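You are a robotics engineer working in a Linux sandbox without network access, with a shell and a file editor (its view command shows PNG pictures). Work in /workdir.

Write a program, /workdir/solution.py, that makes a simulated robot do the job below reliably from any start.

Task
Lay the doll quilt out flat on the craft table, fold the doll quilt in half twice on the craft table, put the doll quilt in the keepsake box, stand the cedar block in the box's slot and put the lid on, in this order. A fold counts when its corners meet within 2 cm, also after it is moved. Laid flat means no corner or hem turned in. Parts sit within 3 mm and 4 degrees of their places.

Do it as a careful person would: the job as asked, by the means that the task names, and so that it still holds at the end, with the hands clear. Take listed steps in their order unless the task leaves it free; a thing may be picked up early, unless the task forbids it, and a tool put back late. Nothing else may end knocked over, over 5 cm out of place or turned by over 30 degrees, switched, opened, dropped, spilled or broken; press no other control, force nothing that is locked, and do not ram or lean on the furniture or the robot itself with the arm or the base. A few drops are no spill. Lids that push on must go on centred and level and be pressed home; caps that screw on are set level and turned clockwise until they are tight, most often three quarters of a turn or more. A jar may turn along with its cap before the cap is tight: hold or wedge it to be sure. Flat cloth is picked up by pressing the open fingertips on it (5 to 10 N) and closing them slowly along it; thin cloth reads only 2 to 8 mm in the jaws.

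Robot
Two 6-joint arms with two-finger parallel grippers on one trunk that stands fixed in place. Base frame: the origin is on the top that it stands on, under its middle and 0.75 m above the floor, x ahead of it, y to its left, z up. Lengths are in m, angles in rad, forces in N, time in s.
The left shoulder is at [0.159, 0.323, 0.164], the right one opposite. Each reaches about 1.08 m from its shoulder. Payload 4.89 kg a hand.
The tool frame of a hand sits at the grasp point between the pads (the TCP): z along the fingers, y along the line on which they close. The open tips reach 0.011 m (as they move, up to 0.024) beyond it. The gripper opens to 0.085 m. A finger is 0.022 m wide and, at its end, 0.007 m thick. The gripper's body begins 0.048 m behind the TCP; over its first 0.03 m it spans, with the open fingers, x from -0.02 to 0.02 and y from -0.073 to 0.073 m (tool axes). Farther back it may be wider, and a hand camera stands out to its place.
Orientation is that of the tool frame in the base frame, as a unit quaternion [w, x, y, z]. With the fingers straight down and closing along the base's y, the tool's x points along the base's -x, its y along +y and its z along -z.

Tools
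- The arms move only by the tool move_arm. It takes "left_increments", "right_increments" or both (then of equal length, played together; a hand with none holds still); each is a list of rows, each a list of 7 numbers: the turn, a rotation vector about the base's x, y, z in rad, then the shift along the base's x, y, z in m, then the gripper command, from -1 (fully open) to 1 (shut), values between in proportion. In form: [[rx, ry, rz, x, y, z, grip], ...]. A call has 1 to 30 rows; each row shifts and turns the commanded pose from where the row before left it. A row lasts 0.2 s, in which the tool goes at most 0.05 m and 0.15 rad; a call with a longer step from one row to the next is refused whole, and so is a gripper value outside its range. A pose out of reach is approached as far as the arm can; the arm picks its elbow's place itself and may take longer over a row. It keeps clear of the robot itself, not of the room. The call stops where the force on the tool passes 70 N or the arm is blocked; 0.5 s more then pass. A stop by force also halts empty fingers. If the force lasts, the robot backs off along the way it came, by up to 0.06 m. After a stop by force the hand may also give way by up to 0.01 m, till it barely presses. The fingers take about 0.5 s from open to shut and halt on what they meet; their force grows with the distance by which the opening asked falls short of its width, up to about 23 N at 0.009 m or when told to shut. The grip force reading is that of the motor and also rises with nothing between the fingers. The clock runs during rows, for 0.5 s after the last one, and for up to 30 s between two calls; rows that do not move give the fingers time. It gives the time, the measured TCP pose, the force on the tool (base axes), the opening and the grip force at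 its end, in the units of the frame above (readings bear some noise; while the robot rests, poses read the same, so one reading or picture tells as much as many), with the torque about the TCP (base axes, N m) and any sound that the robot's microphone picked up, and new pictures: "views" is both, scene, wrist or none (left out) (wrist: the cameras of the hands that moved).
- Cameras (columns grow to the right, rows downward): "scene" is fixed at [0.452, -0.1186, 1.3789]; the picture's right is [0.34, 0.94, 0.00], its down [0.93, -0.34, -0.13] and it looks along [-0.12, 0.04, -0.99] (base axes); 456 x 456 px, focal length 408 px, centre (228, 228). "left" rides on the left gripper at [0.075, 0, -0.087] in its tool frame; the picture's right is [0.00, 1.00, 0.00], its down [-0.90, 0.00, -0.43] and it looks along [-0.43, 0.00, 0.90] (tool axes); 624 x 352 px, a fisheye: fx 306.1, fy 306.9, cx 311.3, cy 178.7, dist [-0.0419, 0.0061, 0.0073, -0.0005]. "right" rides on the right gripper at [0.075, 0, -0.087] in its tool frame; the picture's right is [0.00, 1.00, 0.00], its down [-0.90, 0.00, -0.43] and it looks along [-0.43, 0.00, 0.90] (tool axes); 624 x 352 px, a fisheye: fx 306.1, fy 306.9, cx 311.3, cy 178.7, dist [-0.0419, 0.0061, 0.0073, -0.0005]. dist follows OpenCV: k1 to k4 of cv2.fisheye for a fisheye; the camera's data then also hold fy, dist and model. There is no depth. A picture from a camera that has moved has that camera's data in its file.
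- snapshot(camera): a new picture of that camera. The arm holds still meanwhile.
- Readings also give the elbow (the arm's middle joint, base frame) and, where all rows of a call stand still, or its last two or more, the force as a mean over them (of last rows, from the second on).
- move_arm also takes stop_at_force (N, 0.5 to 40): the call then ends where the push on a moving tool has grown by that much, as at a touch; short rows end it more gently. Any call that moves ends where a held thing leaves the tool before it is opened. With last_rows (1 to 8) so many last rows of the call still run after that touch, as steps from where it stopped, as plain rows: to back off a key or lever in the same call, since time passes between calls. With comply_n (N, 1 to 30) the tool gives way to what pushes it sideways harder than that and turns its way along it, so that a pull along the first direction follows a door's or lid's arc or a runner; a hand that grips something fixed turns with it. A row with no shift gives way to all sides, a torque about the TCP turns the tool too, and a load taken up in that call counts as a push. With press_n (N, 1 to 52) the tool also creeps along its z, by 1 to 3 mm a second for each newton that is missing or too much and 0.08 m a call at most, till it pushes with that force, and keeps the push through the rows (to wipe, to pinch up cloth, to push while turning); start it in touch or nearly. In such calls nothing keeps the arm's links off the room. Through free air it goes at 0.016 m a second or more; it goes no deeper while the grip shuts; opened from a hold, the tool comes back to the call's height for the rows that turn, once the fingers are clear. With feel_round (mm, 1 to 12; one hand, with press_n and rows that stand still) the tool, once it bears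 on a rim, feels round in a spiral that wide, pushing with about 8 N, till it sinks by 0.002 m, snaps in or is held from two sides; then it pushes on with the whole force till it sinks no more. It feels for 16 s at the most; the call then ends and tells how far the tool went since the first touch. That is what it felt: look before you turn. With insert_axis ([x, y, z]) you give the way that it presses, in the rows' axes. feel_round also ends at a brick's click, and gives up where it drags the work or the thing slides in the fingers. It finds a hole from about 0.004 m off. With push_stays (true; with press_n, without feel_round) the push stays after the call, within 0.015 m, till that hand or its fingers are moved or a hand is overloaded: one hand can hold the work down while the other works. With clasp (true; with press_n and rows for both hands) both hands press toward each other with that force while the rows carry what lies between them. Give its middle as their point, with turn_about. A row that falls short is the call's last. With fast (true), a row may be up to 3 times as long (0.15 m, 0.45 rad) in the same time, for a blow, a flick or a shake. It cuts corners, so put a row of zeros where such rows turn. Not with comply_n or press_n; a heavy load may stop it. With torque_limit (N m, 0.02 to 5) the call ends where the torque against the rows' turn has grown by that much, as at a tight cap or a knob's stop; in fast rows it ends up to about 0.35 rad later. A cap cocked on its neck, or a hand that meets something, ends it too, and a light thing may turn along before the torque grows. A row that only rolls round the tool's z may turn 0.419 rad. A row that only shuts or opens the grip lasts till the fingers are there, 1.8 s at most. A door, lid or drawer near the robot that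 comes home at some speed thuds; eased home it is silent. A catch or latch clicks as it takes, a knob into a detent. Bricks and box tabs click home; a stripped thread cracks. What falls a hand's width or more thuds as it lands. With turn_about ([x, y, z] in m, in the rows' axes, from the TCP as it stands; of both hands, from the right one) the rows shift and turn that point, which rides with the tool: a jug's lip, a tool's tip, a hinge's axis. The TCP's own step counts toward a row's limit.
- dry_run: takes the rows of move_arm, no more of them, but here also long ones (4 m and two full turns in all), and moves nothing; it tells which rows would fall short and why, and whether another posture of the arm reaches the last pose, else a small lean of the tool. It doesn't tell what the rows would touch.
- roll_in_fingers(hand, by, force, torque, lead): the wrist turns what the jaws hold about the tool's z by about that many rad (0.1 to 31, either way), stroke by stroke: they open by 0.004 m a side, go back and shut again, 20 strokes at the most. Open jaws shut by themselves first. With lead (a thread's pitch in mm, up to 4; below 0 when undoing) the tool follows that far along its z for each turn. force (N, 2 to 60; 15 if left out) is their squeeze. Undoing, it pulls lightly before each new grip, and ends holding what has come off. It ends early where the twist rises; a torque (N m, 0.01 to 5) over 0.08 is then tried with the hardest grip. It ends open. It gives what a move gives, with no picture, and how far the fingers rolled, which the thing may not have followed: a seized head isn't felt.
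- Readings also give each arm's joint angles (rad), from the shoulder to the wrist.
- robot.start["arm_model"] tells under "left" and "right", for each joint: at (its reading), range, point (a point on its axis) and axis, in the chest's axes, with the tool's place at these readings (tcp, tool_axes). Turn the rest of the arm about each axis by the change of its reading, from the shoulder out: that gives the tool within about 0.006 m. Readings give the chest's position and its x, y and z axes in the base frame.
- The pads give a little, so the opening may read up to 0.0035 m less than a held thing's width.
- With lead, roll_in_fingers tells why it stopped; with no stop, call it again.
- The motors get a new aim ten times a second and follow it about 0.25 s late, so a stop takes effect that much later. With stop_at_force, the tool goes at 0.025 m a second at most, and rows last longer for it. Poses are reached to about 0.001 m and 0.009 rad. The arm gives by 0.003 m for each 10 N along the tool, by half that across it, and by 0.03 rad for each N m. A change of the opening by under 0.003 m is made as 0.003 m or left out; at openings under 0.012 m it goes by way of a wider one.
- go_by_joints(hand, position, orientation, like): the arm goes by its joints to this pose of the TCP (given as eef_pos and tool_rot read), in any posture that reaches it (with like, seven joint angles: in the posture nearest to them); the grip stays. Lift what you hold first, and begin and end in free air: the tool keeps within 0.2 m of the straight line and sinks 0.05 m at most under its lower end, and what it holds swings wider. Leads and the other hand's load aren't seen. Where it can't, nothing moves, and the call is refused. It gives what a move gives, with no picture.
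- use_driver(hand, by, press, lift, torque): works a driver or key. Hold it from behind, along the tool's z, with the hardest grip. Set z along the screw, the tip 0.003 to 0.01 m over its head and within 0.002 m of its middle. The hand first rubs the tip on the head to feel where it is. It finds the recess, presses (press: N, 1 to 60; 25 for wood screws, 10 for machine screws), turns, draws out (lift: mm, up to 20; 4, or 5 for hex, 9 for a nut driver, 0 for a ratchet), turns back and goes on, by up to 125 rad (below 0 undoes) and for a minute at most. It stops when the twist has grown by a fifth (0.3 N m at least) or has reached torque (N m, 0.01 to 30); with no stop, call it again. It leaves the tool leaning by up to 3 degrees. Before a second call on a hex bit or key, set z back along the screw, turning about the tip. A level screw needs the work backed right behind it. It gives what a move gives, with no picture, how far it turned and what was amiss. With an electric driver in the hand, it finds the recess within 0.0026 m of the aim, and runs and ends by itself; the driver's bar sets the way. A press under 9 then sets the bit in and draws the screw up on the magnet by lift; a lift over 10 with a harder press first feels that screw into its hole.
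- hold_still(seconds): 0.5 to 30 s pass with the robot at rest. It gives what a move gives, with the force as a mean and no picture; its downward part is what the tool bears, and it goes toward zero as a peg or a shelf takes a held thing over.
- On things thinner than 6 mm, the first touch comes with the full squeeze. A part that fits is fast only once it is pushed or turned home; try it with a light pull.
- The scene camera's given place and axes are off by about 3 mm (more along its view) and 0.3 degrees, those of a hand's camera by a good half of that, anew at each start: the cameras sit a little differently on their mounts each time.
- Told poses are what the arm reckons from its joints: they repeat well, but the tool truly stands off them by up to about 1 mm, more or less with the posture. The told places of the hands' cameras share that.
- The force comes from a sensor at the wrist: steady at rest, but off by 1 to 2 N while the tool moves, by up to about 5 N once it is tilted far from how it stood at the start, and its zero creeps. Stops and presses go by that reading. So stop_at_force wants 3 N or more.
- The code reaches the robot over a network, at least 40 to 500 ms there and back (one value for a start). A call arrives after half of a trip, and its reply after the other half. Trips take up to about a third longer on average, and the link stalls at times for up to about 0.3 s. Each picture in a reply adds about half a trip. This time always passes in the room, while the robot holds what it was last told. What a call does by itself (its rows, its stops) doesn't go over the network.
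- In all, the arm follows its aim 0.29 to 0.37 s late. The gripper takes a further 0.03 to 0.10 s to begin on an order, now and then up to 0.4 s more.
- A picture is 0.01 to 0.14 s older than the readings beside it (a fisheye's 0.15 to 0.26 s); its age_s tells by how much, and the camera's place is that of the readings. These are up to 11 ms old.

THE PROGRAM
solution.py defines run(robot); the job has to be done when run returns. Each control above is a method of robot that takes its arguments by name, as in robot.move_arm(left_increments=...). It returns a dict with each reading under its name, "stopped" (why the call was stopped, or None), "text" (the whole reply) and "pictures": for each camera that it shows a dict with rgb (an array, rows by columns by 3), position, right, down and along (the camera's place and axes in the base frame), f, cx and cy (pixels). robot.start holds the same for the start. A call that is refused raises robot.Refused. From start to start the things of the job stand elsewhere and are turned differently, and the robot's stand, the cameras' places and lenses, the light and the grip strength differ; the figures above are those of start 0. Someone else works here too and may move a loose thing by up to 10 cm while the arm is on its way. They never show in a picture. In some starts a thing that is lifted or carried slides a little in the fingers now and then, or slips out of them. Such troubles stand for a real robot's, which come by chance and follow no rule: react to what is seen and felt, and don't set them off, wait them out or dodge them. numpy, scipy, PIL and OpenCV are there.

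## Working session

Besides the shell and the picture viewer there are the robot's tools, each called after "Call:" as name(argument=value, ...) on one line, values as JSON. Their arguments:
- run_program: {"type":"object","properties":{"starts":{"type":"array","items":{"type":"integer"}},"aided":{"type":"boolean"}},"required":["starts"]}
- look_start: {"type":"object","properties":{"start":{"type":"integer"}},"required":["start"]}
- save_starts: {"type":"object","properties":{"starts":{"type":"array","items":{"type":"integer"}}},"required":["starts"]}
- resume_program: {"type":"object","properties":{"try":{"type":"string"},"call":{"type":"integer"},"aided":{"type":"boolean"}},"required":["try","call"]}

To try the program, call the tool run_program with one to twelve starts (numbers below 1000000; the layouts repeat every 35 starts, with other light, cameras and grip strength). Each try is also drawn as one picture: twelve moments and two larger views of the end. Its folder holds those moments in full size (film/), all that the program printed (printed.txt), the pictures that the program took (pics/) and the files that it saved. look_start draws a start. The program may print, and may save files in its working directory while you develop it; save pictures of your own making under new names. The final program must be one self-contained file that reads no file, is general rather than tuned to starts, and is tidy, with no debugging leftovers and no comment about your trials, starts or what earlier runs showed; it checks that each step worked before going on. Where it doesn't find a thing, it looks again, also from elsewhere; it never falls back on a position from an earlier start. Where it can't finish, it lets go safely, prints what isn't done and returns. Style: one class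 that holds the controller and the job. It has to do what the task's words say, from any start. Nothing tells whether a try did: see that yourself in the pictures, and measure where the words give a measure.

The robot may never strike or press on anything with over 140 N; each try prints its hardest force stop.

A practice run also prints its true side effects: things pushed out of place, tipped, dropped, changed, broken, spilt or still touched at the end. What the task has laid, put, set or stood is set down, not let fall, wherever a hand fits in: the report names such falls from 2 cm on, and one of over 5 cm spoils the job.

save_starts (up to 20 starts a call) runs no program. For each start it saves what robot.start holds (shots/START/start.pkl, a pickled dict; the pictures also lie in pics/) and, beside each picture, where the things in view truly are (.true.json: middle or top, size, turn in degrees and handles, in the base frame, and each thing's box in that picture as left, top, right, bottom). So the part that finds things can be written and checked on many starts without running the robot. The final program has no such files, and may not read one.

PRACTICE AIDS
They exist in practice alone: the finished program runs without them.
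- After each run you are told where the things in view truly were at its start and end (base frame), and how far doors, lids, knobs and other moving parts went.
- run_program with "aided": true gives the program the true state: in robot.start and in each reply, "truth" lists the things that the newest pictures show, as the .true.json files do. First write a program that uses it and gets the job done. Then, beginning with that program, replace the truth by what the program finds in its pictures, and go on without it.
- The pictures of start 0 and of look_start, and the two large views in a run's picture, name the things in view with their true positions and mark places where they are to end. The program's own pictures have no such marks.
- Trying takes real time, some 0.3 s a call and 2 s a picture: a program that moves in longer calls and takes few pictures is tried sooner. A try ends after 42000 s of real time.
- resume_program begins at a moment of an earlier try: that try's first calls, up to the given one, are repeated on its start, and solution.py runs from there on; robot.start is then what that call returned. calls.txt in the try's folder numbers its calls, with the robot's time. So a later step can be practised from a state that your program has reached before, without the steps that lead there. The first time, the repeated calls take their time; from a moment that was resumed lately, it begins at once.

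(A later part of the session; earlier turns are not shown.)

```bash
cd /workdir; for f in exp fold1 fold2 transfer lay_box pinch; do echo "#### $f"; cat dev/$f.py; done
```

```text
#### exp
from core import *
def pair(c,phi,w,z,yaws,roll=0):
    n=unit(phi+90); n=n if n[1]>0 else -n
    return dict(left=[*(c+n*w),z,*yaws[0]],right=[*(c-n*w),z,*yaws[1]])
def cat(*ps): return {h:[p[h] for p in ps] for h in HANDS}
def grab(b,h,p,yaw,w=0.045,n=6,roll=0,snap=True,z=0.045):
    for k in range(3):
        b.move(**{h:[*p,z,yaw,0,roll]},jaw=w,speed=0.15)
        b.touch(h,0.04)
        z0=b.pose(h)[2];f=b.state[h+'_wrist_force']
        b.pinch([h],n=n)
        print(h,'touch',round(z0,4),f,'->',round(b.pose(h)[2],4),b.state[h+'_wrist_force'],b.state[h+'_opening'],b.state['clock'])
        if snap: b.snap(h,'pinch',True)
        if b.state[h+'_opening']>0.0008:
            b.shift([h],[0,0,0.003]);return True
        b.shift([h],[0,0,0.02])
def corners(b): return np.array(b.q()['own_corners'])[:,:2]
def nrm(v): return v/np.linalg.norm(v)
def variant():
    f='/workdir/dev/counter';n=int(open(f).read());open(f,'w').write(str(n+1));return n
def grab2(b,h,p,yaw,w=0.045,n=6,press=7,pitch=0):
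    b.move(**{h:[*p,0.045,yaw,pitch,0]},jaw=w,speed=0.15)
    b.touch(h,0.04);z0=b.pose(h)[2]
    b.pinch([h],n=n,press=press)
    print(h,'touch',round(z0,4),'->',round(b.pose(h)[2],4),b.state[h+'_wrist_force'],b.state[h+'_opening'],b.state['clock'])
def P(c,a,w,z,t=0):
    return dict(left=[*(np.array(c)+unit(a)*w),z,a-180,-t,0],right=[*(np.array(c)-unit(a)*w),z,a,-t,0])
def lay(b,end,a,sgn,w,t=0,z0=0.):
    u=unit(a+90*sgn);e=np.array(end)
    return b.move(**cat(*[P(e-u*d,a,w,z+z0,t) for d,z in [(.25,.25),(.23,.215),(.15,.16),(.03,.04),(0,.031)]]),speed=0.12)
def load(b,h,zero):
    R=attitude(*b.pose(h)[3:])
    f=np.array(b.state[h+'_wrist_force'])-zero[0];t=np.array(b.state[h+'_torque'])-zero[1]
    return f[2],(R.T@t)[0]
def edge(b,h,p,yaw,out,w=0.04,tilt=3,press=7,n=5):
    # p on the edge, out = outward unit vector
    s=np.sign(unit(yaw+90)@out)
    c=p-out*(w/2-0.004)
    b.move(**{h:[*c,0.04,yaw,0,-s*tilt]},jaw=w,speed=0.15,wait=2)
    zero=np.array(b.state[h+'_wrist_force']),np.array(b.state[h+'_torque'])
    b.touch(h,0.04);z0=b.pose(h)[2]
    b.send({h:[[0]*6+[grip(w)]]*3},press_n=press)
    f,t=load(b,h,zero)
    print(h,'touch',round(z0,4),'load',round(f,1),'lever toward out (mm)',round(-s*t/f*1000,1))
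    b.snap(h,'touch',True)
    b.pinch([h],n=n,press=press)
    print('  ->',round(b.pose(h)[2],4),b.state[h+'_wrist_force'],b.state[h+'_opening'],b.state['clock'])
    b.snap(h,'pinch')
    p=b.pose(h);p[2]+=0.004;p[5]=0
    b.move(**{h:p},wait=2);print('  ->',b.state[h+'_opening'])
def edge2(b,h,p,yaw,out,w=0.042,tilt=4,press=7,n=5,gap=0.005,follow=1.0):
    s=np.sign(unit(yaw+90)@out)
    c=p-out*(w/2-gap)
    b.move(**{h:[*c,0.04,yaw,0,-s*tilt]},jaw=w,speed=0.15,wait=2)
    zero=np.array(b.state[h+'_wrist_force']),np.array(b.state[h+'_torque'])
    b.touch(h,0.04);z0=b.pose(h)[2]
    f,t=load(b,h,zero)
    print(h,'touch',round(z0,4),'load',round(f,1),'lever',round(-s*t/f*1000,1),end=' ')
    b.snap(h,'touch',True)
    d=-out*w/2/n*follow
    rows=[[0]*6+[grip(w)]]*2+[[0,0,0,*d,0,g] for g in np.linspace(grip(w),1,n+1)[1:]]+[[0]*6+[1]]*2
    b.jaw[h]=0;b.send({h:rows},press_n=press)
    print('->',round(b.pose(h)[2],4),b.state[h+'_wrist_force'],b.state[h+'_opening'],b.state['clock'],end=' ')
    p=b.pose(h);p[2]+=0.004;p[5]=0
    b.move(**{h:p},wait=2);print('->',b.state[h+'_opening'])
    b.snap(h,'pinch')
def ext(w): return 0.024-0.057+np.sqrt(0.057**2-(w/2-0.006)**2)
def raw(b,h,rows): return b.send({h:rows})
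def grab3(b,h,p,yaw,w=0.06,press=10,step=0.004,level=3,last=0.014):
    b.move(**{h:[*p,ext(w)+0.016,yaw]},jaw=w,speed=0.15,wait=2)
    zero=np.array(b.state[h+'_wrist_force']),np.array(b.state[h+'_torque'])
    b.touch(h,0.04);z0=b.pose(h)[2];g=grip(w)
    f,t=load(b,h,zero)
    raw(b,h,[[0,0,0,0,0,-0.0003*(press-f),g]]+[[0]*6+[g]]*2)
    log=[]
    for k in range(level+1):
        f,t=load(b,h,zero);log.append((round(float(f),1),round(float(t/f*1000))))
        if k==level or abs(t/f)<0.005: break
        ax=attitude(*b.pose(h)[3:])[:,0]
        raw(b,h,[[*(ax*t/f*0.5),0,0,-0.0003*(press-f),g]]+[[0]*6+[g]]*2)
    ws=list(np.arange(w,last-1e-6,-step))+[0.]
    e=[ext(x) for x in ws]+[ext(0)]
    rows=[[0,0,0,0,0,e[i+1]-e[i]+1e-5,grip(x)] for i,x in enumerate(ws)]+[[0]*6+[1]]*1
    b.jaw[h]=0;raw(b,h,rows)
    o=b.state[h+'_opening'];f,t=load(b,h,zero)
    raw(b,h,[[0,0,0,0,0,0.0003*f+0.002,1]]+[[0]*6+[1]]*1)
    print(h[0],round(z0,4),log,'->',round(f,1),o,b.state[h+'_opening'],end=' ')
def settle(b,h,zero,g,press,level=3):
    f,t=load(b,h,zero)
    raw(b,h,[[0,0,0,0,0,-0.0003*(press-f),g]]+[[0]*6+[g]]*2)
    for k in range(level+1):
        f,t=load(b,h,zero)
        if k==level or abs(t)<0.006*f: break
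        ax=attitude(*b.pose(h)[3:])[:,0]
        raw(b,h,[[*(ax*np.clip(t/f,-.03,.03)*0.35),0,0,-0.0003*(press-f),g]]+[[0]*6+[g]]*2)
    return f
def gather(b,h,w,w1,step=0.004):
    ws=list(np.linspace(w,w1,int(round((w-w1)/step))+1))
    e=[ext(x) for x in ws];e+=[e[-1]]
    raw(b,h,[[0,0,0,0,0,e[i+1]-e[i]+1e-5,grip(x)] for i,x in enumerate(ws)])
def grab4(b,h,p,yaw,stages=((0.06,0.014),),press=10,end=4,snap=False):
    for k,(w,w1) in enumerate(stages):
        if k: b.shift([h],[0,0,0.005])
        b.move(**{h:[*p,ext(w)+(0.016 if k==0 else 0.008),yaw]},jaw=w,speed=0.15,wait=2)
        zero=np.array(b.state[h+'_wrist_force']),np.array(b.state[h+'_torque'])
        b.touch(h,0.04)
        settle(b,h,zero,grip(w),press)
        gather(b,h,w,w1);b.jaw[h]=w1
        print('gathered',b.state[h+'_opening'],end=' ')
        if snap: b.snap(h,'gath',True)
    f,t=load(b,h,zero);g=grip(w1)
    raw(b,h,[[0,0,0,0,0,0.0003*(f-end),g],[0]*6+[g],[0,0,0,0,0,1e-4,1],[0]*6+[1]]);b.jaw[h]=0
    print('shut',round(load(b,h,zero)[0],1),b.state[h+'_opening'],end=' ')
    raw(b,h,[[0,0,0,0,0,0.003,1]]+[[0]*6+[1]]*1)
    print('up',b.state[h+'_opening'],end=' ')
def grabboth(b,pts,yaws,w=0.085,press=8,end=4,w1=0.013,step=0.005,tilt={},snap=False):
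    b.move(**{h:[*pts[h],ext(w)+0.022,yaws[h]] for h in pts},jaw=w,speed=0.15,wait=2)
    zero={h:(np.array(b.state[h+'_wrist_force']),np.array(b.state[h+'_torque'])) for h in pts}
    for h in pts: b.touch(h,0.04)
    for k in range(3):
        L={h:load(b,h,zero[h]) for h in pts};rows={}
        if k and all(abs(t)<0.006*f and abs(f-press)<2.5 for f,t in L.values()): break
        for h,(f,t) in L.items():
            ax=attitude(*b.pose(h)[3:])[:,0]
            rows[h]=[[*(ax*np.clip(t/max(f,3),-.03,.03)*0.35*(k>0)),0,0,-0.0003*(press-f),grip(w)]]+[[0]*6+[grip(w)]]*2
        b.send(rows)
    print('z',[round(b.pose(h)[2]-ext(w),4) for h in pts],[(round(float(f),1),round(float(t/f*1000))) for f,t in (load(b,h,zero[h]) for h in pts)],end=' ')
    ws=list(np.linspace(w,w1,int(round((w-w1)/step))+1));e=[ext(x) for x in ws];e+=[e[-1]]
    b.send({h:[[0,0,0,0,0,e[i+1]-e[i]+1e-5,grip(x)] for i,x in enumerate(ws)] for h in pts})
    op=lambda:[b.state[h+'_opening'] for h in pts]
    L={h:load(b,h,zero[h]) for h in pts};g=grip(w1)
    print('gath',op(),[round(float(f),1) for f,t in L.values()],end=' ')
    b.send({h:[[0,0,0,0,0,0.0003*(L[h][0]-end),g],[0]*6+[g],[0,0,0,0,0,1e-4,1],[0]*6+[1]] for h in pts})
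    for h in pts: b.jaw[h]=0
    print('shut',op(),end=' ')
    b.send({h:[[0,0,0,0,0,0.003,1],[0]*6+[1]] for h in pts});print('up',op())
    if snap:
        for h in pts: b.snap(h,'pinch',True)
def spread(b,tag,cam='scene'):
    b.snap(cam,tag,True);c=np.array(b.q()['own_corners'])
    print(tag,np.round(c.mean(0),3),np.round((c-c.mean(0))*1000).astype(int).tolist(),'max',round(max(np.linalg.norm(x-y) for x in c for y in c)*1000),'top',b.q()['top_z'],b.q()['lies_open'],[b.state[h+'_opening'] for h in HANDS])
def edge3(b,h,p,out,W=0.04,gap=0.003,D=0.002,press=7,follow=1.,w1=0.013,end=4,step=0.004,yaw=None):
    # p on the edge; D = height of inner tip over outer tip
    if yaw is None: yaw=b.yaw_for(h,p,bearing(out)-90,180)
    s=np.sign(unit(yaw+90)@out)
    def at(w,z):
        t=np.arcsin(D/(max(w,w1)+0.007));R=attitude(yaw,0,-s*np.degrees(t))
        inner=np.array([*(p-out*(W-gap)+out*(W-w)/2*(1-follow)),z+D])
        return np.array([*(inner+s*R[:,1]*w/2-R[:,2]*ext(w)),yaw,0,-s*np.degrees(t)])
    b.move(**{h:at(W,0.014)},jaw=W,speed=0.15,wait=2)
    zero=np.array(b.state[h+'_wrist_force']),np.array(b.state[h+'_torque'])
    b.touch(h,0.03);g=grip(W)
    f,t=load(b,h,zero);raw(b,h,[[0,0,0,0,0,-0.0003*(press-f),g]]+[[0]*6+[g]]*2)
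    f,t=load(b,h,zero);z=b.pose(h)[2]-at(W,0)[2]
    log=f'z {z*1000:.1f} f {f:.1f} lev {-s*t/f*1000:.0f}'
    ws=list(np.linspace(W,w1,int(round((W-w1)/step))+1));Q=[at(w,0) for w in ws];Q+=[Q[-1]]
    raw(b,h,[[*Rotation.from_matrix(attitude(*q1[3:])@attitude(*q0[3:]).T).as_rotvec(),*((q1-q0)[:3]+[0,0,1e-5]),grip(w)] for q0,q1,w in zip(Q[:-1],Q[1:],ws)])
    f,t=load(b,h,zero);g=grip(w1);log+=f' | f {f:.1f} lev {-s*t/f*1000:.0f} {b.state[h+"_opening"]}'
    raw(b,h,[[0,0,0,*(-out*w1/2*follow),0.0003*(f-end),g],[0,0,0,0,0,1e-4,1],[0]*6+[1],[0]*6+[1]]);b.jaw[h]=0
    log+=f' shut {b.state[h+"_opening"]}'
    q=b.pose(h);q[2]+=0.004;q[5]=0;b.move(**{h:q},wait=1)
    return log+f' up {b.state[h+"_opening"]}'
def edge4(b,pts,yaws,out,W=0.04,gap=0.003,D=0.003,press=10,w1=0.013,end=7,step=0.004,bias=0.005,hold=0.):
    S={h:np.sign(unit(yaws[h]+90)@out) for h in pts};Ds={h:D for h in pts};Z={h:0.012 for h in pts}
    def at(h,w):
        t=np.degrees(np.arcsin(Ds[h]/(max(w,w1)+0.007)));R=attitude(yaws[h],0,-S[h]*t)
        inner=np.array([*(pts[h]-out*(W-gap)),Z[h]+Ds[h]/2])
        return np.array([*(inner+S[h]*R[:,1]*w/2-R[:,2]*ext(w)),yaws[h],0,-S[h]*t])
    def row(q0,q1,w): return [*Rotation.from_matrix(attitude(*q1[3:])@attitude(*q0[3:]).T).as_rotvec(),*((q1-q0)[:3]+[0,0,1e-5]),grip(w)]
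    b.move(**{h:at(h,W) for h in pts},jaw=W,speed=0.15,wait=2)
    zero={h:(np.array(b.state[h+'_wrist_force']),np.array(b.state[h+'_torque'])) for h in pts}
    for h in pts:
        z=b.pose(h)[2];b.touch(h,0.03);Z[h]+=b.pose(h)[2]-z
    log={h:[] for h in pts}
    def felt(h):
        f,t=load(b,h,zero[h]);lev=-S[h]*t/max(f,3);log[h].append(f'{f:.0f}/{lev*1000:.0f}');return f,lev
    for k in range(5):
        L={h:felt(h) for h in pts};rows={}
        if k==4 or k and all(abs(l-bias)<0.008 and abs(f-press)<2.5 for f,l in L.values()): break
        for h,(f,l) in L.items():
            q0=at(h,W);Z[h]-=0.0003*(press-f)
            if k: Ds[h]-=np.clip(l-bias,-.03,.03)*0.02
            rows[h]=[row(q0,at(h,W),W)]+[[0]*6+[grip(W)]]*2
        b.send(rows)
    for h in pts: log[h].append(f'D {Ds[h]*1000:.1f}')
    ws=list(np.linspace(W,w1,int(round((W-w1)/step))+1))
    b.send({h:[row(at(h,w),at(h,wn),w) for w,wn in zip(ws,ws[1:]+ws[-1:])] for h in pts})
    L={h:felt(h) for h in pts}
    g=grip(hold)
    b.send({h:[[0,0,0,*(-out*(w1-max(hold,.003))/2),0.0003*(L[h][0]-end),grip(w1)],[0]*6+[grip(w1)],[0,0,0,0,0,1e-4,g],[0]*6+[g],[0]*6+[g]] for h in pts})
    for h in pts: b.jaw[h]=hold;log[h]+=[b.state[h+'_opening'],b.state[h+'_gripper_force']]
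    b.move(**{h:[*(b.pose(h)[:3]+[0,0,0.004]),yaws[h],0,0] for h in pts},wait=1)
    for h in pts: print('  ',h[0],*log[h][-5:],b.state[h+'_opening'])
def tips(m,u,a,w,s,z,t=0):
    d=P(m+u*s,a,w,z);sg=1 if attitude(a-180,0,30)[:2,2]@u<0 else -1
    d['left'][5]=sg*t;d['right'][5]=-sg*t
    for h in d:
        R=attitude(*d[h][3:]);d[h][:3]=np.array([*d[h][:2],z])-R[:,2]*0.024
    return d
def hump(b,h,p,yaw,W=0.064,w1=0.04,press=6):
    b.move(**{h:[*p,ext(W)+0.016,yaw]},jaw=W,speed=0.15,wait=2)
    zero=np.array(b.state[h+'_wrist_force']),np.array(b.state[h+'_torque'])
    b.touch(h,0.04);settle(b,h,zero,grip(W),press);z=b.pose(h)[2]-ext(W)
    gather(b,h,W,w1);b.jaw[h]=w1
    b.shift([h],[0,0,0.006],wait=1);b.shift([h],[0,0,0.05])
    return z
def tipat(p,z,yaw,out,roll,w):
    # pose with the pad edge of the outer finger at (p,z)
    s=np.sign(unit(yaw+90)@out);R=attitude(yaw,0,-s*roll)
    return np.array([*(np.array([*p,z])-s*R[:,1]*w/2-R[:,2]*ext(w)),yaw,0,-s*roll])
def rowof(q0,q1,w): return [*Rotation.from_matrix(attitude(*q1[3:])@attitude(*q0[3:]).T).as_rotvec(),*((q1-q0)[:3]+[0,0,1e-5]),grip(w)]
def scoop(b,h,p,yaw,out,slide,depth=0.02,roll=45,W=0.042,z=0.0065):
    b.move(**{h:[tipat(p+out*0.02,0.05,yaw,out,roll,W),tipat(p+out*0.015,z,yaw,out,roll,W)]},jaw=W,speed=0.12,wait=1);b.snap(h,'before',True)
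    p=p-out*depth
    b.move(**{h:[tipat(p,z,yaw,out,roll,W),tipat(p+slide,z,yaw,out,roll,W)]},speed=0.04,wait=1);b.snap(h,'in',True);f=b.state[h+'_wrist_force']
    ws=list(np.linspace(W,0.012,5))+[0.003]
    Q=[tipat(p+slide,z+0.001,yaw,out,roll,w) for w in ws]
    raw(b,h,[rowof(q0,q1,w) for q0,q1,w in zip(Q[:-1],Q[1:],ws)]+[[0]*6+[1]]*3);b.jaw[h]=0
    b.snap(h,'shut',True);print(h,f,b.state[h+'_opening'],b.state[h+'_wrist_force'])
def leaned(tip,spin,lean,w=0.,side=None):
    # lean: horizontal vector (deg) toward which the body leans; tip = point between the finger ends
    lean=np.array(lean,float);R=Rotation.from_rotvec([-lean[1],lean[0],0],degrees=True).as_matrix()@attitude(spin)
    y,p,r=Rotation.from_matrix(R@DOWN).as_euler('ZYX',degrees=True)
    return np.array([*(np.array(tip)-R[:,2]*ext(w)),spin+wrap(y-spin),p,r])
#### fold1
import sys;sys.path.insert(0,'/workdir/dev')
from exp import *
def P(c,a,w,z,t=0):
    # a = bearing from right hand to left hand
    return dict(left=[*(np.array(c)+unit(a)*w),z,a-180,-t,0],right=[*(np.array(c)-unit(a)*w),z,a,-t,0])
def lay(b,end,a,sgn,w,t=0,z0=0.):
    u=unit(a+90*sgn);e=np.array(end)
    return b.move(**cat(*[P(e-u*d,a,w,z+z0,t) for d,z in [(.25,.25),(.23,.215),(.15,.16),(.03,.04),(0,.031)]]),speed=0.12)
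def run(robot):
    b=C(robot)
    w=np.linalg.norm((b.pose('left')-b.pose('right'))[:2])/2
    b.move(**cat(*[P([0.55-0.13*k/6,0.09+0.05*k/6],90+15*k,w,0.27) for k in range(7)]));b.st()
    lay(b,[0.42,-0.01],180,1,w)
    b.shift(HANDS,[0,0,0],jaw=0.02,wait=2)
    b.shift(HANDS,[0,-0.03,0.015],speed=0.08)
    b.shift(HANDS,[0,0,0.1])
    b.move(right=[0.4,-0.35,0.3,90],jaw=0.085)
    b.move(left=b.campose([0.47,0.06,0.42],0),jaw=0.085)
    b.snap('left','fold1');b.st()
    c=corners(b);m=c.mean(0);u=nrm(c[1]+c[2]-c[0]-c[3]);v=np.array([u[1],-u[0]]);a=bearing(v)
    pl=m-v*0.02;pr=m-v*0.162
    b.move(left=[*pl,0.1,a-180],right=[*pr,0.1,a],jaw=0.045)
    grab2(b,'left',pl,a-180,0.045,6,14);b.snap('left','pinch')
    b.shift(['left'],[0,0,0.004])
    grab2(b,'right',pr,a,0.045,6,14);b.snap('right','pinch')
    b.shift(HANDS,[0,0,0.03]);b.st()
    b.move(left=b.pose('left')+[*(v*0.02),0,0,0,0],opts=dict(stop_at_force=3));b.st()
    b.shift(HANDS,[0,0,0.19],speed=0.12);b.st();b.snap('left','hang');b.snap('right','hang')
    w=np.linalg.norm((b.pose('left')-b.pose('right'))[:2])/2
    lay(b,[0.35,0.06],90,1,w,z0=0.002);b.st()
    b.snap('left','down')
    b.shift(HANDS,[0,0,0],jaw=0.025,wait=2);b.snap('left','open')
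    b.shift(HANDS,[0,0,0.06],speed=0.08)
    b.snap('left','up');b.snap('right','up')
#### fold2
import sys;sys.path.insert(0,'/workdir/dev')
from exp import *
def ends(b):
    c=corners(b);o=np.argsort(c[:,0]);return c[o[:2]].mean(0),c[o[2:]].mean(0)
def run(robot):
    b=C(robot);b.snap('left','s',True)
    n,f=ends(b);u=nrm(f-n);v=np.array([-u[1],u[0]]);a=bearing(v)
    K=f-v*0.184-u*0.022;y=a-90
    b.move(left=[0.55,0.25,0.15,a-180],right=[*K,0.1,y],jaw=0.04)
    edge4(b,dict(right=K),dict(right=y),-v,0.034,D=0.003,gap=0.004)
    k=K+v*0.031
    b.move(right=[leaned([*(k+v*0.02),0.04],y,-v*15),leaned([*(k+v*0.02),0.085],y,-v*35)],speed=0.1);spread(b,'lifted','right')
    n,f=ends(b);p=k+v*0.055;p+=u*((f-p)@u);e=f-v*0.02-u*0.027;W=0.07;yl=a-180;R=48
    b.move(left=[tipat(p+u*0.03,0.03,yl,u,R,W),tipat(p+u*0.015,0.0065,yl,u,R,W)],jaw=W)
    b.move(left=[tipat(p-u*0.03,0.0065,yl,u,R,W)],speed=0.05);b.snap('right','in',True)
    b.move(left=tipat((p-u*0.03)*0.7+e*0.3,0.016,yl,u,R,W),speed=0.05);b.snap('right','mid',True)
    b.move(left=tipat(e,0.016,yl,u,R,W),speed=0.05);spread(b,'traced','left')
    ws=list(np.linspace(W,0.012,6))+[0.003];Q=[tipat(e,0.016,yl,u,R,w) for w in ws]
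    raw(b,'left',[rowof(q0,q1,w) for q0,q1,w in zip(Q[:-1],Q[1:],ws)]+[[0]*6+[1]]*3);b.jaw['left']=0
    spread(b,'shut','left')
    n,f=ends(b);u=nrm(f-n);v=np.array([-u[1],u[0]]);tab=0.026
    e1=n-v*0.02+u*(tab-0.003);k1=n-v*(0.184-0.028)+u*0.022;k0=e-v*0.136+u*0.003
    b.move(right=leaned([*k0,0.02],y,-v*35),speed=0.1)
    T=[0.12,0.25,0.375,0.5,0.625,0.75,0.88,1]
    H=lambda t:0.016+0.1*min(t,1-t)*2
    path=lambda T:dict(left=[leaned([*(e+(e1-e)*t),H(t)],yl,u*(R-(R+25)*t)) for t in T],right=[leaned([*(k0+(k1-k0)*t),H(t)+0.002],y+180*t,-v*(35+15*np.sin(np.pi*t))) for t in T])
    b.move(**path(T[:4]),speed=0.1);spread(b,'top','right')
    b.move(**path(T[4:]),speed=0.1);spread(b,'down','left');b.snap('right','down',True)
    b.shift(HANDS,[0,0,0.003],jaw=0.018,wait=2)
    b.move(left=b.pose('left')+[*(-u*0.03),0.015,0,0,0],right=b.pose('right')+[*(-v*0.03),0.015,0,0,0],speed=0.06)
    b.shift(HANDS,[0,0,0.1])
    b.move(right=[0.4,-0.35,0.3,90],jaw=0.085)
    b.move(left=b.campose([0.33,0.06,0.25],0),jaw=0.085)
    spread(b,'fold2','left')
#### transfer
import sys;sys.path.insert(0,'/workdir/dev')
from exp import *
def run(robot):
    V=variant()
    b=C(robot);b.snap('left','s',True)
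    c=corners(b);n=c.mean(0);ctr=np.array(b.q()['centre'][:2])
    d=nrm(ctr-n);u=unit(bearing(d)+45);v=np.array([-u[1],u[0]]);a=bearing(v)
    b.snap('scene','s',True);box=b.T('keepsake box')
    m=ctr+u*0.09
    K=m-v*0.092-u*0.024;y=a-90
    b.move(left=[0.55,0.25,0.15,a-180],right=[*K,0.1,y],jaw=0.04)
    edge4(b,dict(right=K),dict(right=y),-v,0.036,D=0.004,gap=0.004)
    k=K+v*0.033
    b.move(right=[leaned([*(k+v*0.02),0.04],y,-v*15),leaned([*(k+v*0.02),0.085],y,-v*35)],speed=0.1);spread(b,'lifted','right')
    p=k+v*0.055;p+=u*((m-p)@u);e=m+v*0.07-u*0.027;W=0.07;yl=a-180;R=48
    b.move(left=[tipat(p+u*0.03,0.03,yl,u,R,W),tipat(p+u*0.015,0.0065,yl,u,R,W)],jaw=W);b.snap('left','pre',True)
    b.move(left=[tipat(p-u*0.03,0.0065,yl,u,R,W)],speed=0.05);b.snap('left','in',True)
    b.move(left=tipat((p-u*0.03)*0.7+e*0.3,0.016,yl,u,R,W),speed=0.05)
    b.move(left=tipat(e,0.016,yl,u,R,W),speed=0.05);spread(b,'traced','left')
    ws=list(np.linspace(W,0.012,6))+[0.003];Q=[tipat(e,0.016,yl,u,R,w) for w in ws]
    raw(b,'left',[rowof(q0,q1,w) for q0,q1,w in zip(Q[:-1],Q[1:],ws)]+[[0]*6+[1]]*3);b.jaw['left']=0
    spread(b,'shut','left')
    def H(c,A,z,t):
        u=unit(A-90);v=unit(A)
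        return dict(left=leaned([*(c+v*0.065),z],A-180,u*R0*(1-t)),right=leaned([*(c-v*0.065),z+0.003],A-90+90*t,-v*(L0+(50-L0)*t)))
    R0,L0=48,35
    c0=e-v*0.065
    b.move(right=H(c0,a,0.02,0)['right'],speed=0.1)
    b.move(**cat(H(c0-u*0.01,a,0.06,0.4),H(c0-u*0.04,a,0.13,0.8),H(c0-u*0.06,a,0.19,1),H(c0-u*0.06,a,0.26,1)),speed=0.1);spread(b,'hang','right');b.snap('left','hang',True)
    R0,L0=0,10
    bc=np.array(box['centre'][:2]);yb=box['yaw']
    g=bc-unit(yb+90)*0.019
    A=90+wrap(yb-90,90);w=unit(A-90)
    path=[(-0.17,0.26,1),(-0.17,0.215,1),(-0.10,0.195,1),(-0.04,0.145,0.8),(0.03,0.06,0.3),(0.07,0.02,0)]
    b.move(**H(g+w*path[0][0],A,0.26,1),speed=0.1,wait=4)
    for s,z,t in path[1:]:
        b.move(**H(g+w*s,A,z,t),speed=0.08);spread(b,'lay')
    b.shift(HANDS,[0,0,0.003],jaw=0.018,wait=2)
    b.move(left=b.pose('left')+[*(w*0.025),0.02,0,0,0],right=b.pose('right')+[*(-unit(A)*0.025),0.02,0,0,0],speed=0.05)
    b.shift(HANDS,[0,0,0.12])
    b.move(left=[0.4,0.35,0.3,-90],jaw=0.085)
    b.move(right=b.campose([*g,0.27],A-90),jaw=0.085)
    spread(b,'box','right')
#### lay_box
import sys;sys.path.insert(0,'/workdir/dev')
from exp import *
def run(robot):
    V=variant()
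    b=C(robot)
    def H(c,A,z,t):
        u=unit(A-90);v=unit(A)
        return dict(left=leaned([*(c+v*0.065),z],A-180,u*R0*(1-t)),right=leaned([*(c-v*0.065),z+0.003],A-90+90*t,-v*(L0+(50-L0)*t)))
    R0,L0=0,10
    bc=np.array([0.454,-0.303]);yb=-174
    g=bc-unit(yb+90)*0.019
    A=90+wrap(yb-90,90);w=unit(A-90)
    if V==0: path=[(-0.17,0.17,1),(-0.10,0.15,1),(-0.04,0.105,0.7),(0.0,0.07,0.4),(0.05,0.024,0)]
    if V==1: path=[(-0.17,0.17,1),(-0.10,0.13,1),(-0.06,0.08,0.6),(-0.03,0.03,0.2),(0.05,0.024,0)]
    b.move(**H(g+w*path[0][0],A,0.26,1),speed=0.1,wait=4)
    for s,z,t in path:
        b.move(**H(g+w*s,A,z,t),speed=0.08);spread(b,'lay','left')
    b.shift(HANDS,[0,0,0.003],jaw=0.018,wait=2)
    b.move(left=b.pose('left')+[*(w*0.035),0.025,0,0,0],right=b.pose('right')+[*(-unit(A)*0.025),0.02,0,0,0],speed=0.05)
    b.shift(HANDS,[0,0,0.12])
    b.move(left=[0.4,0.35,0.3,-90],jaw=0.085)
    b.move(right=b.campose([*g,0.27],A-90),jaw=0.085)
    spread(b,'box','right')
#### pinch
from harness import *
def resume(robot):
    R=Spy(robot);J=Job(R);J.box=BOX_ASIDE;J.lid=np.array([*LID_ASIDE,0])
    for h in HANDS: J.jaw[h]=0 if J.opening(h)<0.012 else J.opening(h)
    run=open('/workdir/dev/tintrun').read().strip()
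    import off
    J.tint=off.load(run)[0].tint
    return R,J
def watch(J,hands):
    play=J.play
    def p(steps,**k):
        r=play(steps,**k)
        J.robot.note('    ',*[f"{h[0]} z{J.pose(h)[2]*1000-J.overhang(J.opening(h))*1000:.1f} lean{np.round(J.pose(h)[4:],1)} f{J.state[h+'_wrist_force']} t{J.state[h+'_torque']} w{J.opening(h)}" for h in hands])
        for h in hands: J.robot.snapshot(camera=h)
        return r
    J.play=p
def bench(R,J,n,draw):
    rng=np.random.default_rng(int(abs(R.start['left_eef_pos'][0])*1e4)+len(R.start['text']))
    for k in range(n):
        R.snapshot(camera='scene') if k else None
        c=np.array(R.truth['doll quilt']['own_corners'])[:,:2];m=c.mean(0)
        i=max(range(4),key=lambda i:(c[i]+c[i-1])[0]);L,Rr=sorted([i,(i-1)%4],key=lambda k:-c[k][1])
        a=bearing(c[L]-c[Rr]);o=a-90;kw=draw(rng);d={h:rng.uniform(0.012,0.06) for h in HANDS}
        holds={'left':(c[L]-unit(a)*d['left'],o,a-180),'right':(c[Rr]+unit(a)*d['right'],o,a)}
        J.travel({h:[*p,0.11,s,0,0] for h,(p,_,s) in holds.items()},height=0.11,jaw=kw['width'])
        try:
            for h,(p,o,s) in holds.items():
                v=J.see_quilt(J.snap(h),p,0.06,0.001);off=length(v.hem-p)+(np.abs(wrap(v.outward-o))>30)
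                if np.min(off,initial=1)>0.015: raise RuntimeError
                near=off<off.min()+0.008;o=bearing(unit(v.outward[near]).mean(0))
                holds[h]=(p+unit(o)*np.median((v.hem[near]-p)@unit(o)),o,s+wrap(o-s-90,180))
        except RuntimeError: R.note('bench nohem');break
        J.pinch_edges(holds,**kw);w0={h:J.opening(h) for h in HANDS}
        for h in HANDS: R.snapshot(camera=h)
        for _ in range(2):
            if J.try_move({h:[*J.pose(h)[:2],0.06,*J.pose(h)[3:]] for h in HANDS},speed=0.1): break
        for h in HANDS: R.note('BENCH',dict(h=h,n=R.n,d=round(d[h],4),w0=w0[h],w1=J.opening(h),**kw))
        J.try_move({h:[*J.pose(h)[:2],0.031,*J.pose(h)[3:]] for h in HANDS},speed=0.1)
        J.slip_off(HANDS,unit(a-90))
```

```bash
cd /workdir; cat dev/base.py; cat dev/off.py dev/draw.py dev/surveys.py dev/crops.py dev/show.py; cat dev/tintrun
```

```text
import numpy as np, pickle, os, time
from scipy.spatial.transform import Rotation as Rot
np.set_printoptions(precision=3,suppress=True,linewidth=200)
DOWN=np.diag([-1.,1,-1])
def ori(yaw=0,pitch=0,roll=0):
    return Rot.from_euler('z',yaw,degrees=True).as_matrix()@Rot.from_euler('y',pitch,degrees=True).as_matrix()@Rot.from_euler('x',roll,degrees=True).as_matrix()@DOWN
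def G(w): return float(np.clip(1-2*w/0.085,-1,1))
class B:
    def __init__(s,r,g=None):
        s.r=r;s.o=r.start;s.n=0;s.t0=time.time();s.truth=r.start.get('truth')
        if 'left_opening' not in s.o: s.o=r.hold_still(seconds=0.5)
        s.g={h:(1 if s.o[h+'_gripper_force']>10 else G(s.o[h+'_opening'])) for h in ('left','right')}
    def pose(s,h):
        q=s.o[h+'_tool_rot'];return np.array(s.o[h+'_eef_pos']),Rot.from_quat([q[1],q[2],q[3],q[0]]).as_matrix()
    def raw(s,rows,**kw):
        n=len(next(iter(rows.values())))
        for i in range(0,n,30):
            s.o=s.r.move_arm(**{h+'_increments':[[float(x) for x in r] for r in v[i:i+30]] for h,v in rows.items()},**kw)
            for h,v in rows.items(): s.g[h]=v[i:i+30][-1][6]
            if s.o.get('truth'): s.truth=s.o['truth']
            for l in s.o['text'].split('\n'):
                if 'reach' in l or 'sound' in l or 'heard' in l: print('   !',l)
            if s.o['stopped']: print('   stopped',s.o['stopped'][:110]);break
        return s.o
    def path(s,pts,step=0.04,hold=0,kw={}):
        rows={h:[] for h in pts[0]}
        cur={h:s.pose(h) for h in rows}; gg=dict(s.g)
        for t in pts:
            d={};n=1
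            for h,(p,R,g) in t.items():
                p0,R0=cur[h]
                p=p0 if p is None else np.array(p,float); R=R0 if R is None else R
                dp=p-p0; dr=Rot.from_matrix(R@R0.T).as_rotvec()
                cur[h]=(p,R)
                if g is not None: gg[h]=g
                d[h]=(dr,dp); n=max(n,int(np.ceil(np.linalg.norm(dp)/step)),int(np.ceil(np.linalg.norm(dr)/0.14)))
            for h,(dr,dp) in d.items(): rows[h]+=[list(dr/n)+list(dp/n)+[gg[h]]]*n
        for h in rows: rows[h]+=[[0]*6+[gg[h]]]*hold
        return s.raw(rows,**kw)
    def go(s,step=0.04,hold=0,kw={},**t):
        return s.path([t],step,hold,kw)
    def q(s):
        r=[x for x in s.truth if x['name']=='doll quilt']
        return r[0] if r else None
    def T(s,name): return [x for x in s.truth if x['name']==name][-1]
    def st(s,tag=''):
        o=s.o
        print(f"{tag} t={o['clock']} real={time.time()-s.t0:.0f}",*[f"{h[0]}: p{np.array(o[h+'_eef_pos'])} f{np.array(o[h+'_wrist_force'])} w{o[h+'_opening']} g{o[h+'_gripper_force']}" for h in ('left','right')])
    def snap(s,c,name=''):
        o=s.r.snapshot(camera=c)
        if o.get('truth'): s.truth=o['truth']
        s.n+=1
        pickle.dump(o,open(f'p{s.n:02d}_{name}.pkl','wb'))
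        q=s.q() if s.truth else None
        if q: print(s.n,name,c,q['own_corners'],q['lies_open'],q['top_z'],{k:v for k,v in q.items() if k not in('name','centre','corners','own_corners','lies_open','top_z')})
        return o
    def pinch(s,hands,press=7,n=6):
        rows={h:[[0]*6+[g] for g in np.linspace(s.g[h],1,n+1)[1:]]+[[0]*6+[1]]*2 for h in hands}
        return s.raw(rows,press_n=press)
import sys,glob,pickle,os
sys.path.insert(0,'/workdir/dev')
from harness import *
from mont import mont
def offline():
    J=Job.__new__(Job);J.tint={};J.random=np.random.default_rng(0);J.box=BOX_ASIDE;return J
def load(run,J=None):
    J=J or offline();out={}
    for f in sorted(glob.glob(f'/workdir/runs/{run}/p*.pkl')):
        o=pickle.load(open(f,'rb'));c,p=next(iter(o['pictures'].items()))
        if c=='scene': continue
        p=J.develop(c,dict(p));p['truth']={t['name']:t for t in o.get('truth') or [] if 'centre' in t};p['tag']=os.path.basename(f)[:-4];p['cam']=c
        out[int(os.path.basename(f)[1:].split('_')[0])]=p
    return J,out
from off import *
def plan_img(J,p,view,sc=2):
    px=J.project(p,np.insert(view.points,2,0.003,-1)).astype(np.float32)
    im=cv2.remap(p['rgb'],px,None,cv2.INTER_LINEAR)[:,:,::-1].copy()
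    im=cv2.resize(im,None,fx=sc,fy=sc,interpolation=cv2.INTER_CUBIC)
    f=lambda q:tuple(int(round(v)) for v in (((np.asarray(q)[:2]-view.points[0,0])/view.step+0.5)*sc)[::-1])
    cs,_=cv2.findContours(cv2.resize(np.uint8(view.covered),None,fx=sc,fy=sc,interpolation=0),cv2.RETR_EXTERNAL,cv2.CHAIN_APPROX_NONE)
    cv2.drawContours(im,cs,-1,(90,90,90),1)
    return im,f
def draw_hems(im,f,P,O,C):
    for q,o in zip(P,O): cv2.line(im,f(q),f(q+0.007*unit(o)),(0,130,0),1,cv2.LINE_AA)
    for c in C: cv2.circle(im,f(c),5,(0,0,0),2)
def draw_holds(im,f,holds,toward):
    for h,(q,o,s) in holds.items():
        cv2.circle(im,f(q),7,(255,0,0) if h=='left' else (0,0,255),2)
    cv2.putText(im,str(toward),(4,34),0,0.5,(0,0,0),1)
import sys;sys.path.insert(0,'/workdir/dev')
from draw import *
import re
# surveys.py RUN cols scale [starts]
runs=sorted(glob.glob(f'/workdir/runs/{sys.argv[1]}_*'),key=lambda d:int(re.search(r'start(\d+)',d).group(1)))
if len(sys.argv)>4: runs=[r for r in runs if r.split('start')[1] in sys.argv[4].split(',')]
cols=int(sys.argv[2]);ims=[];lab=[]
for run in runs:
    J,P=load(os.path.basename(run));k=0
    for n,p in P.items():
        if 'survey' not in p['tag']: continue
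        v=J.see_quilt(p,WORK,(0.29,0.25),0.002);im,f=plan_img(J,p,v,float(sys.argv[3]));draw_hems(im,f,v.hem,v.outward,v.corners)
        if os.path.exists(f'{run}/k{n:02d}.pkl'): draw_holds(im,f,*pickle.load(open(f'{run}/k{n:02d}.pkl','rb')))
        q=p['truth'].get('doll quilt')
        if q:
            for c in q['own_corners']: cv2.drawMarker(im,f(c),(255,0,255),cv2.MARKER_CROSS,8)
        ims.append(im);lab.append(f"{run.split('start')[1]}:{n} {q and q['lies_open']} {'FLAT' if J.flat_corners(v) is not None else ''}");k+=1
    while len(runs)>1 and len(ims)%cols and os.environ.get('PAD'): ims.append(0*ims[0]);lab.append('')
cv2.imwrite('/workdir/viz/a.png',mont(ims,cols,1,lab))
import sys,glob,pickle,os
sys.path.insert(0,'/workdir/dev')
from mont import *
# crops.py RUN cols scale ids [x0 x1 y0 y1]
run=sorted(glob.glob(f'/workdir/runs/{sys.argv[1]}*'))[-1] if sys.argv[1]!='last' else sorted(glob.glob('/workdir/runs/*'))[-1]
x0,x1,y0,y1=[int(v) for v in sys.argv[5:9]] if len(sys.argv)>5 else (202,422,140,320)
ims=[];lab=[]
fs={int(os.path.basename(f)[1:].split('_')[0]):f for f in glob.glob(run+'/p*.pkl')}
for n in (sorted(fs) if sys.argv[4]=='all' else [int(v) for v in sys.argv[4].split(',')]):
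    o=pickle.load(open(fs[n],'rb'));c,p=next(iter(o['pictures'].items()))
    ims.append(p['rgb'][y0:y1,x0:x1,::-1].copy());lab.append(os.path.basename(fs[n])[:-4]+' '+c[0])
cv2.imwrite('/workdir/viz/a.png',mont(ims,int(sys.argv[2]),float(sys.argv[3]),lab))
import sys,glob,pickle,os
sys.path.insert(0,'/workdir/dev')
from mont import *
run=sorted(glob.glob(f'/workdir/runs/{sys.argv[1]}*'))[-1] if sys.argv[1]!='last' else sorted(glob.glob('/workdir/runs/*'))[-1]
cols=int(sys.argv[2]) if len(sys.argv)>2 else 3
sc=float(sys.argv[3]) if len(sys.argv)>3 else 1
fs=sorted(glob.glob(run+'/p*.pkl'))
if len(sys.argv)>4: fs=[f for f in fs if int(os.path.basename(f)[1:].split('_')[0]) in [int(x) for x in sys.argv[4].split(',')]]
ims=[];lab=[]
for f in fs:
    o=pickle.load(open(f,'rb'))
    for c,p in o['pictures'].items():
        im=p['rgb'][:,:,::-1].copy()
        if c=='scene': im=im[52:404]
        ims.append(im);lab.append(os.path.basename(f)[:-4]+' '+c)
cv2.imwrite('/workdir/viz/a.png',mont(ims,cols,sc,lab))
074_start16
```

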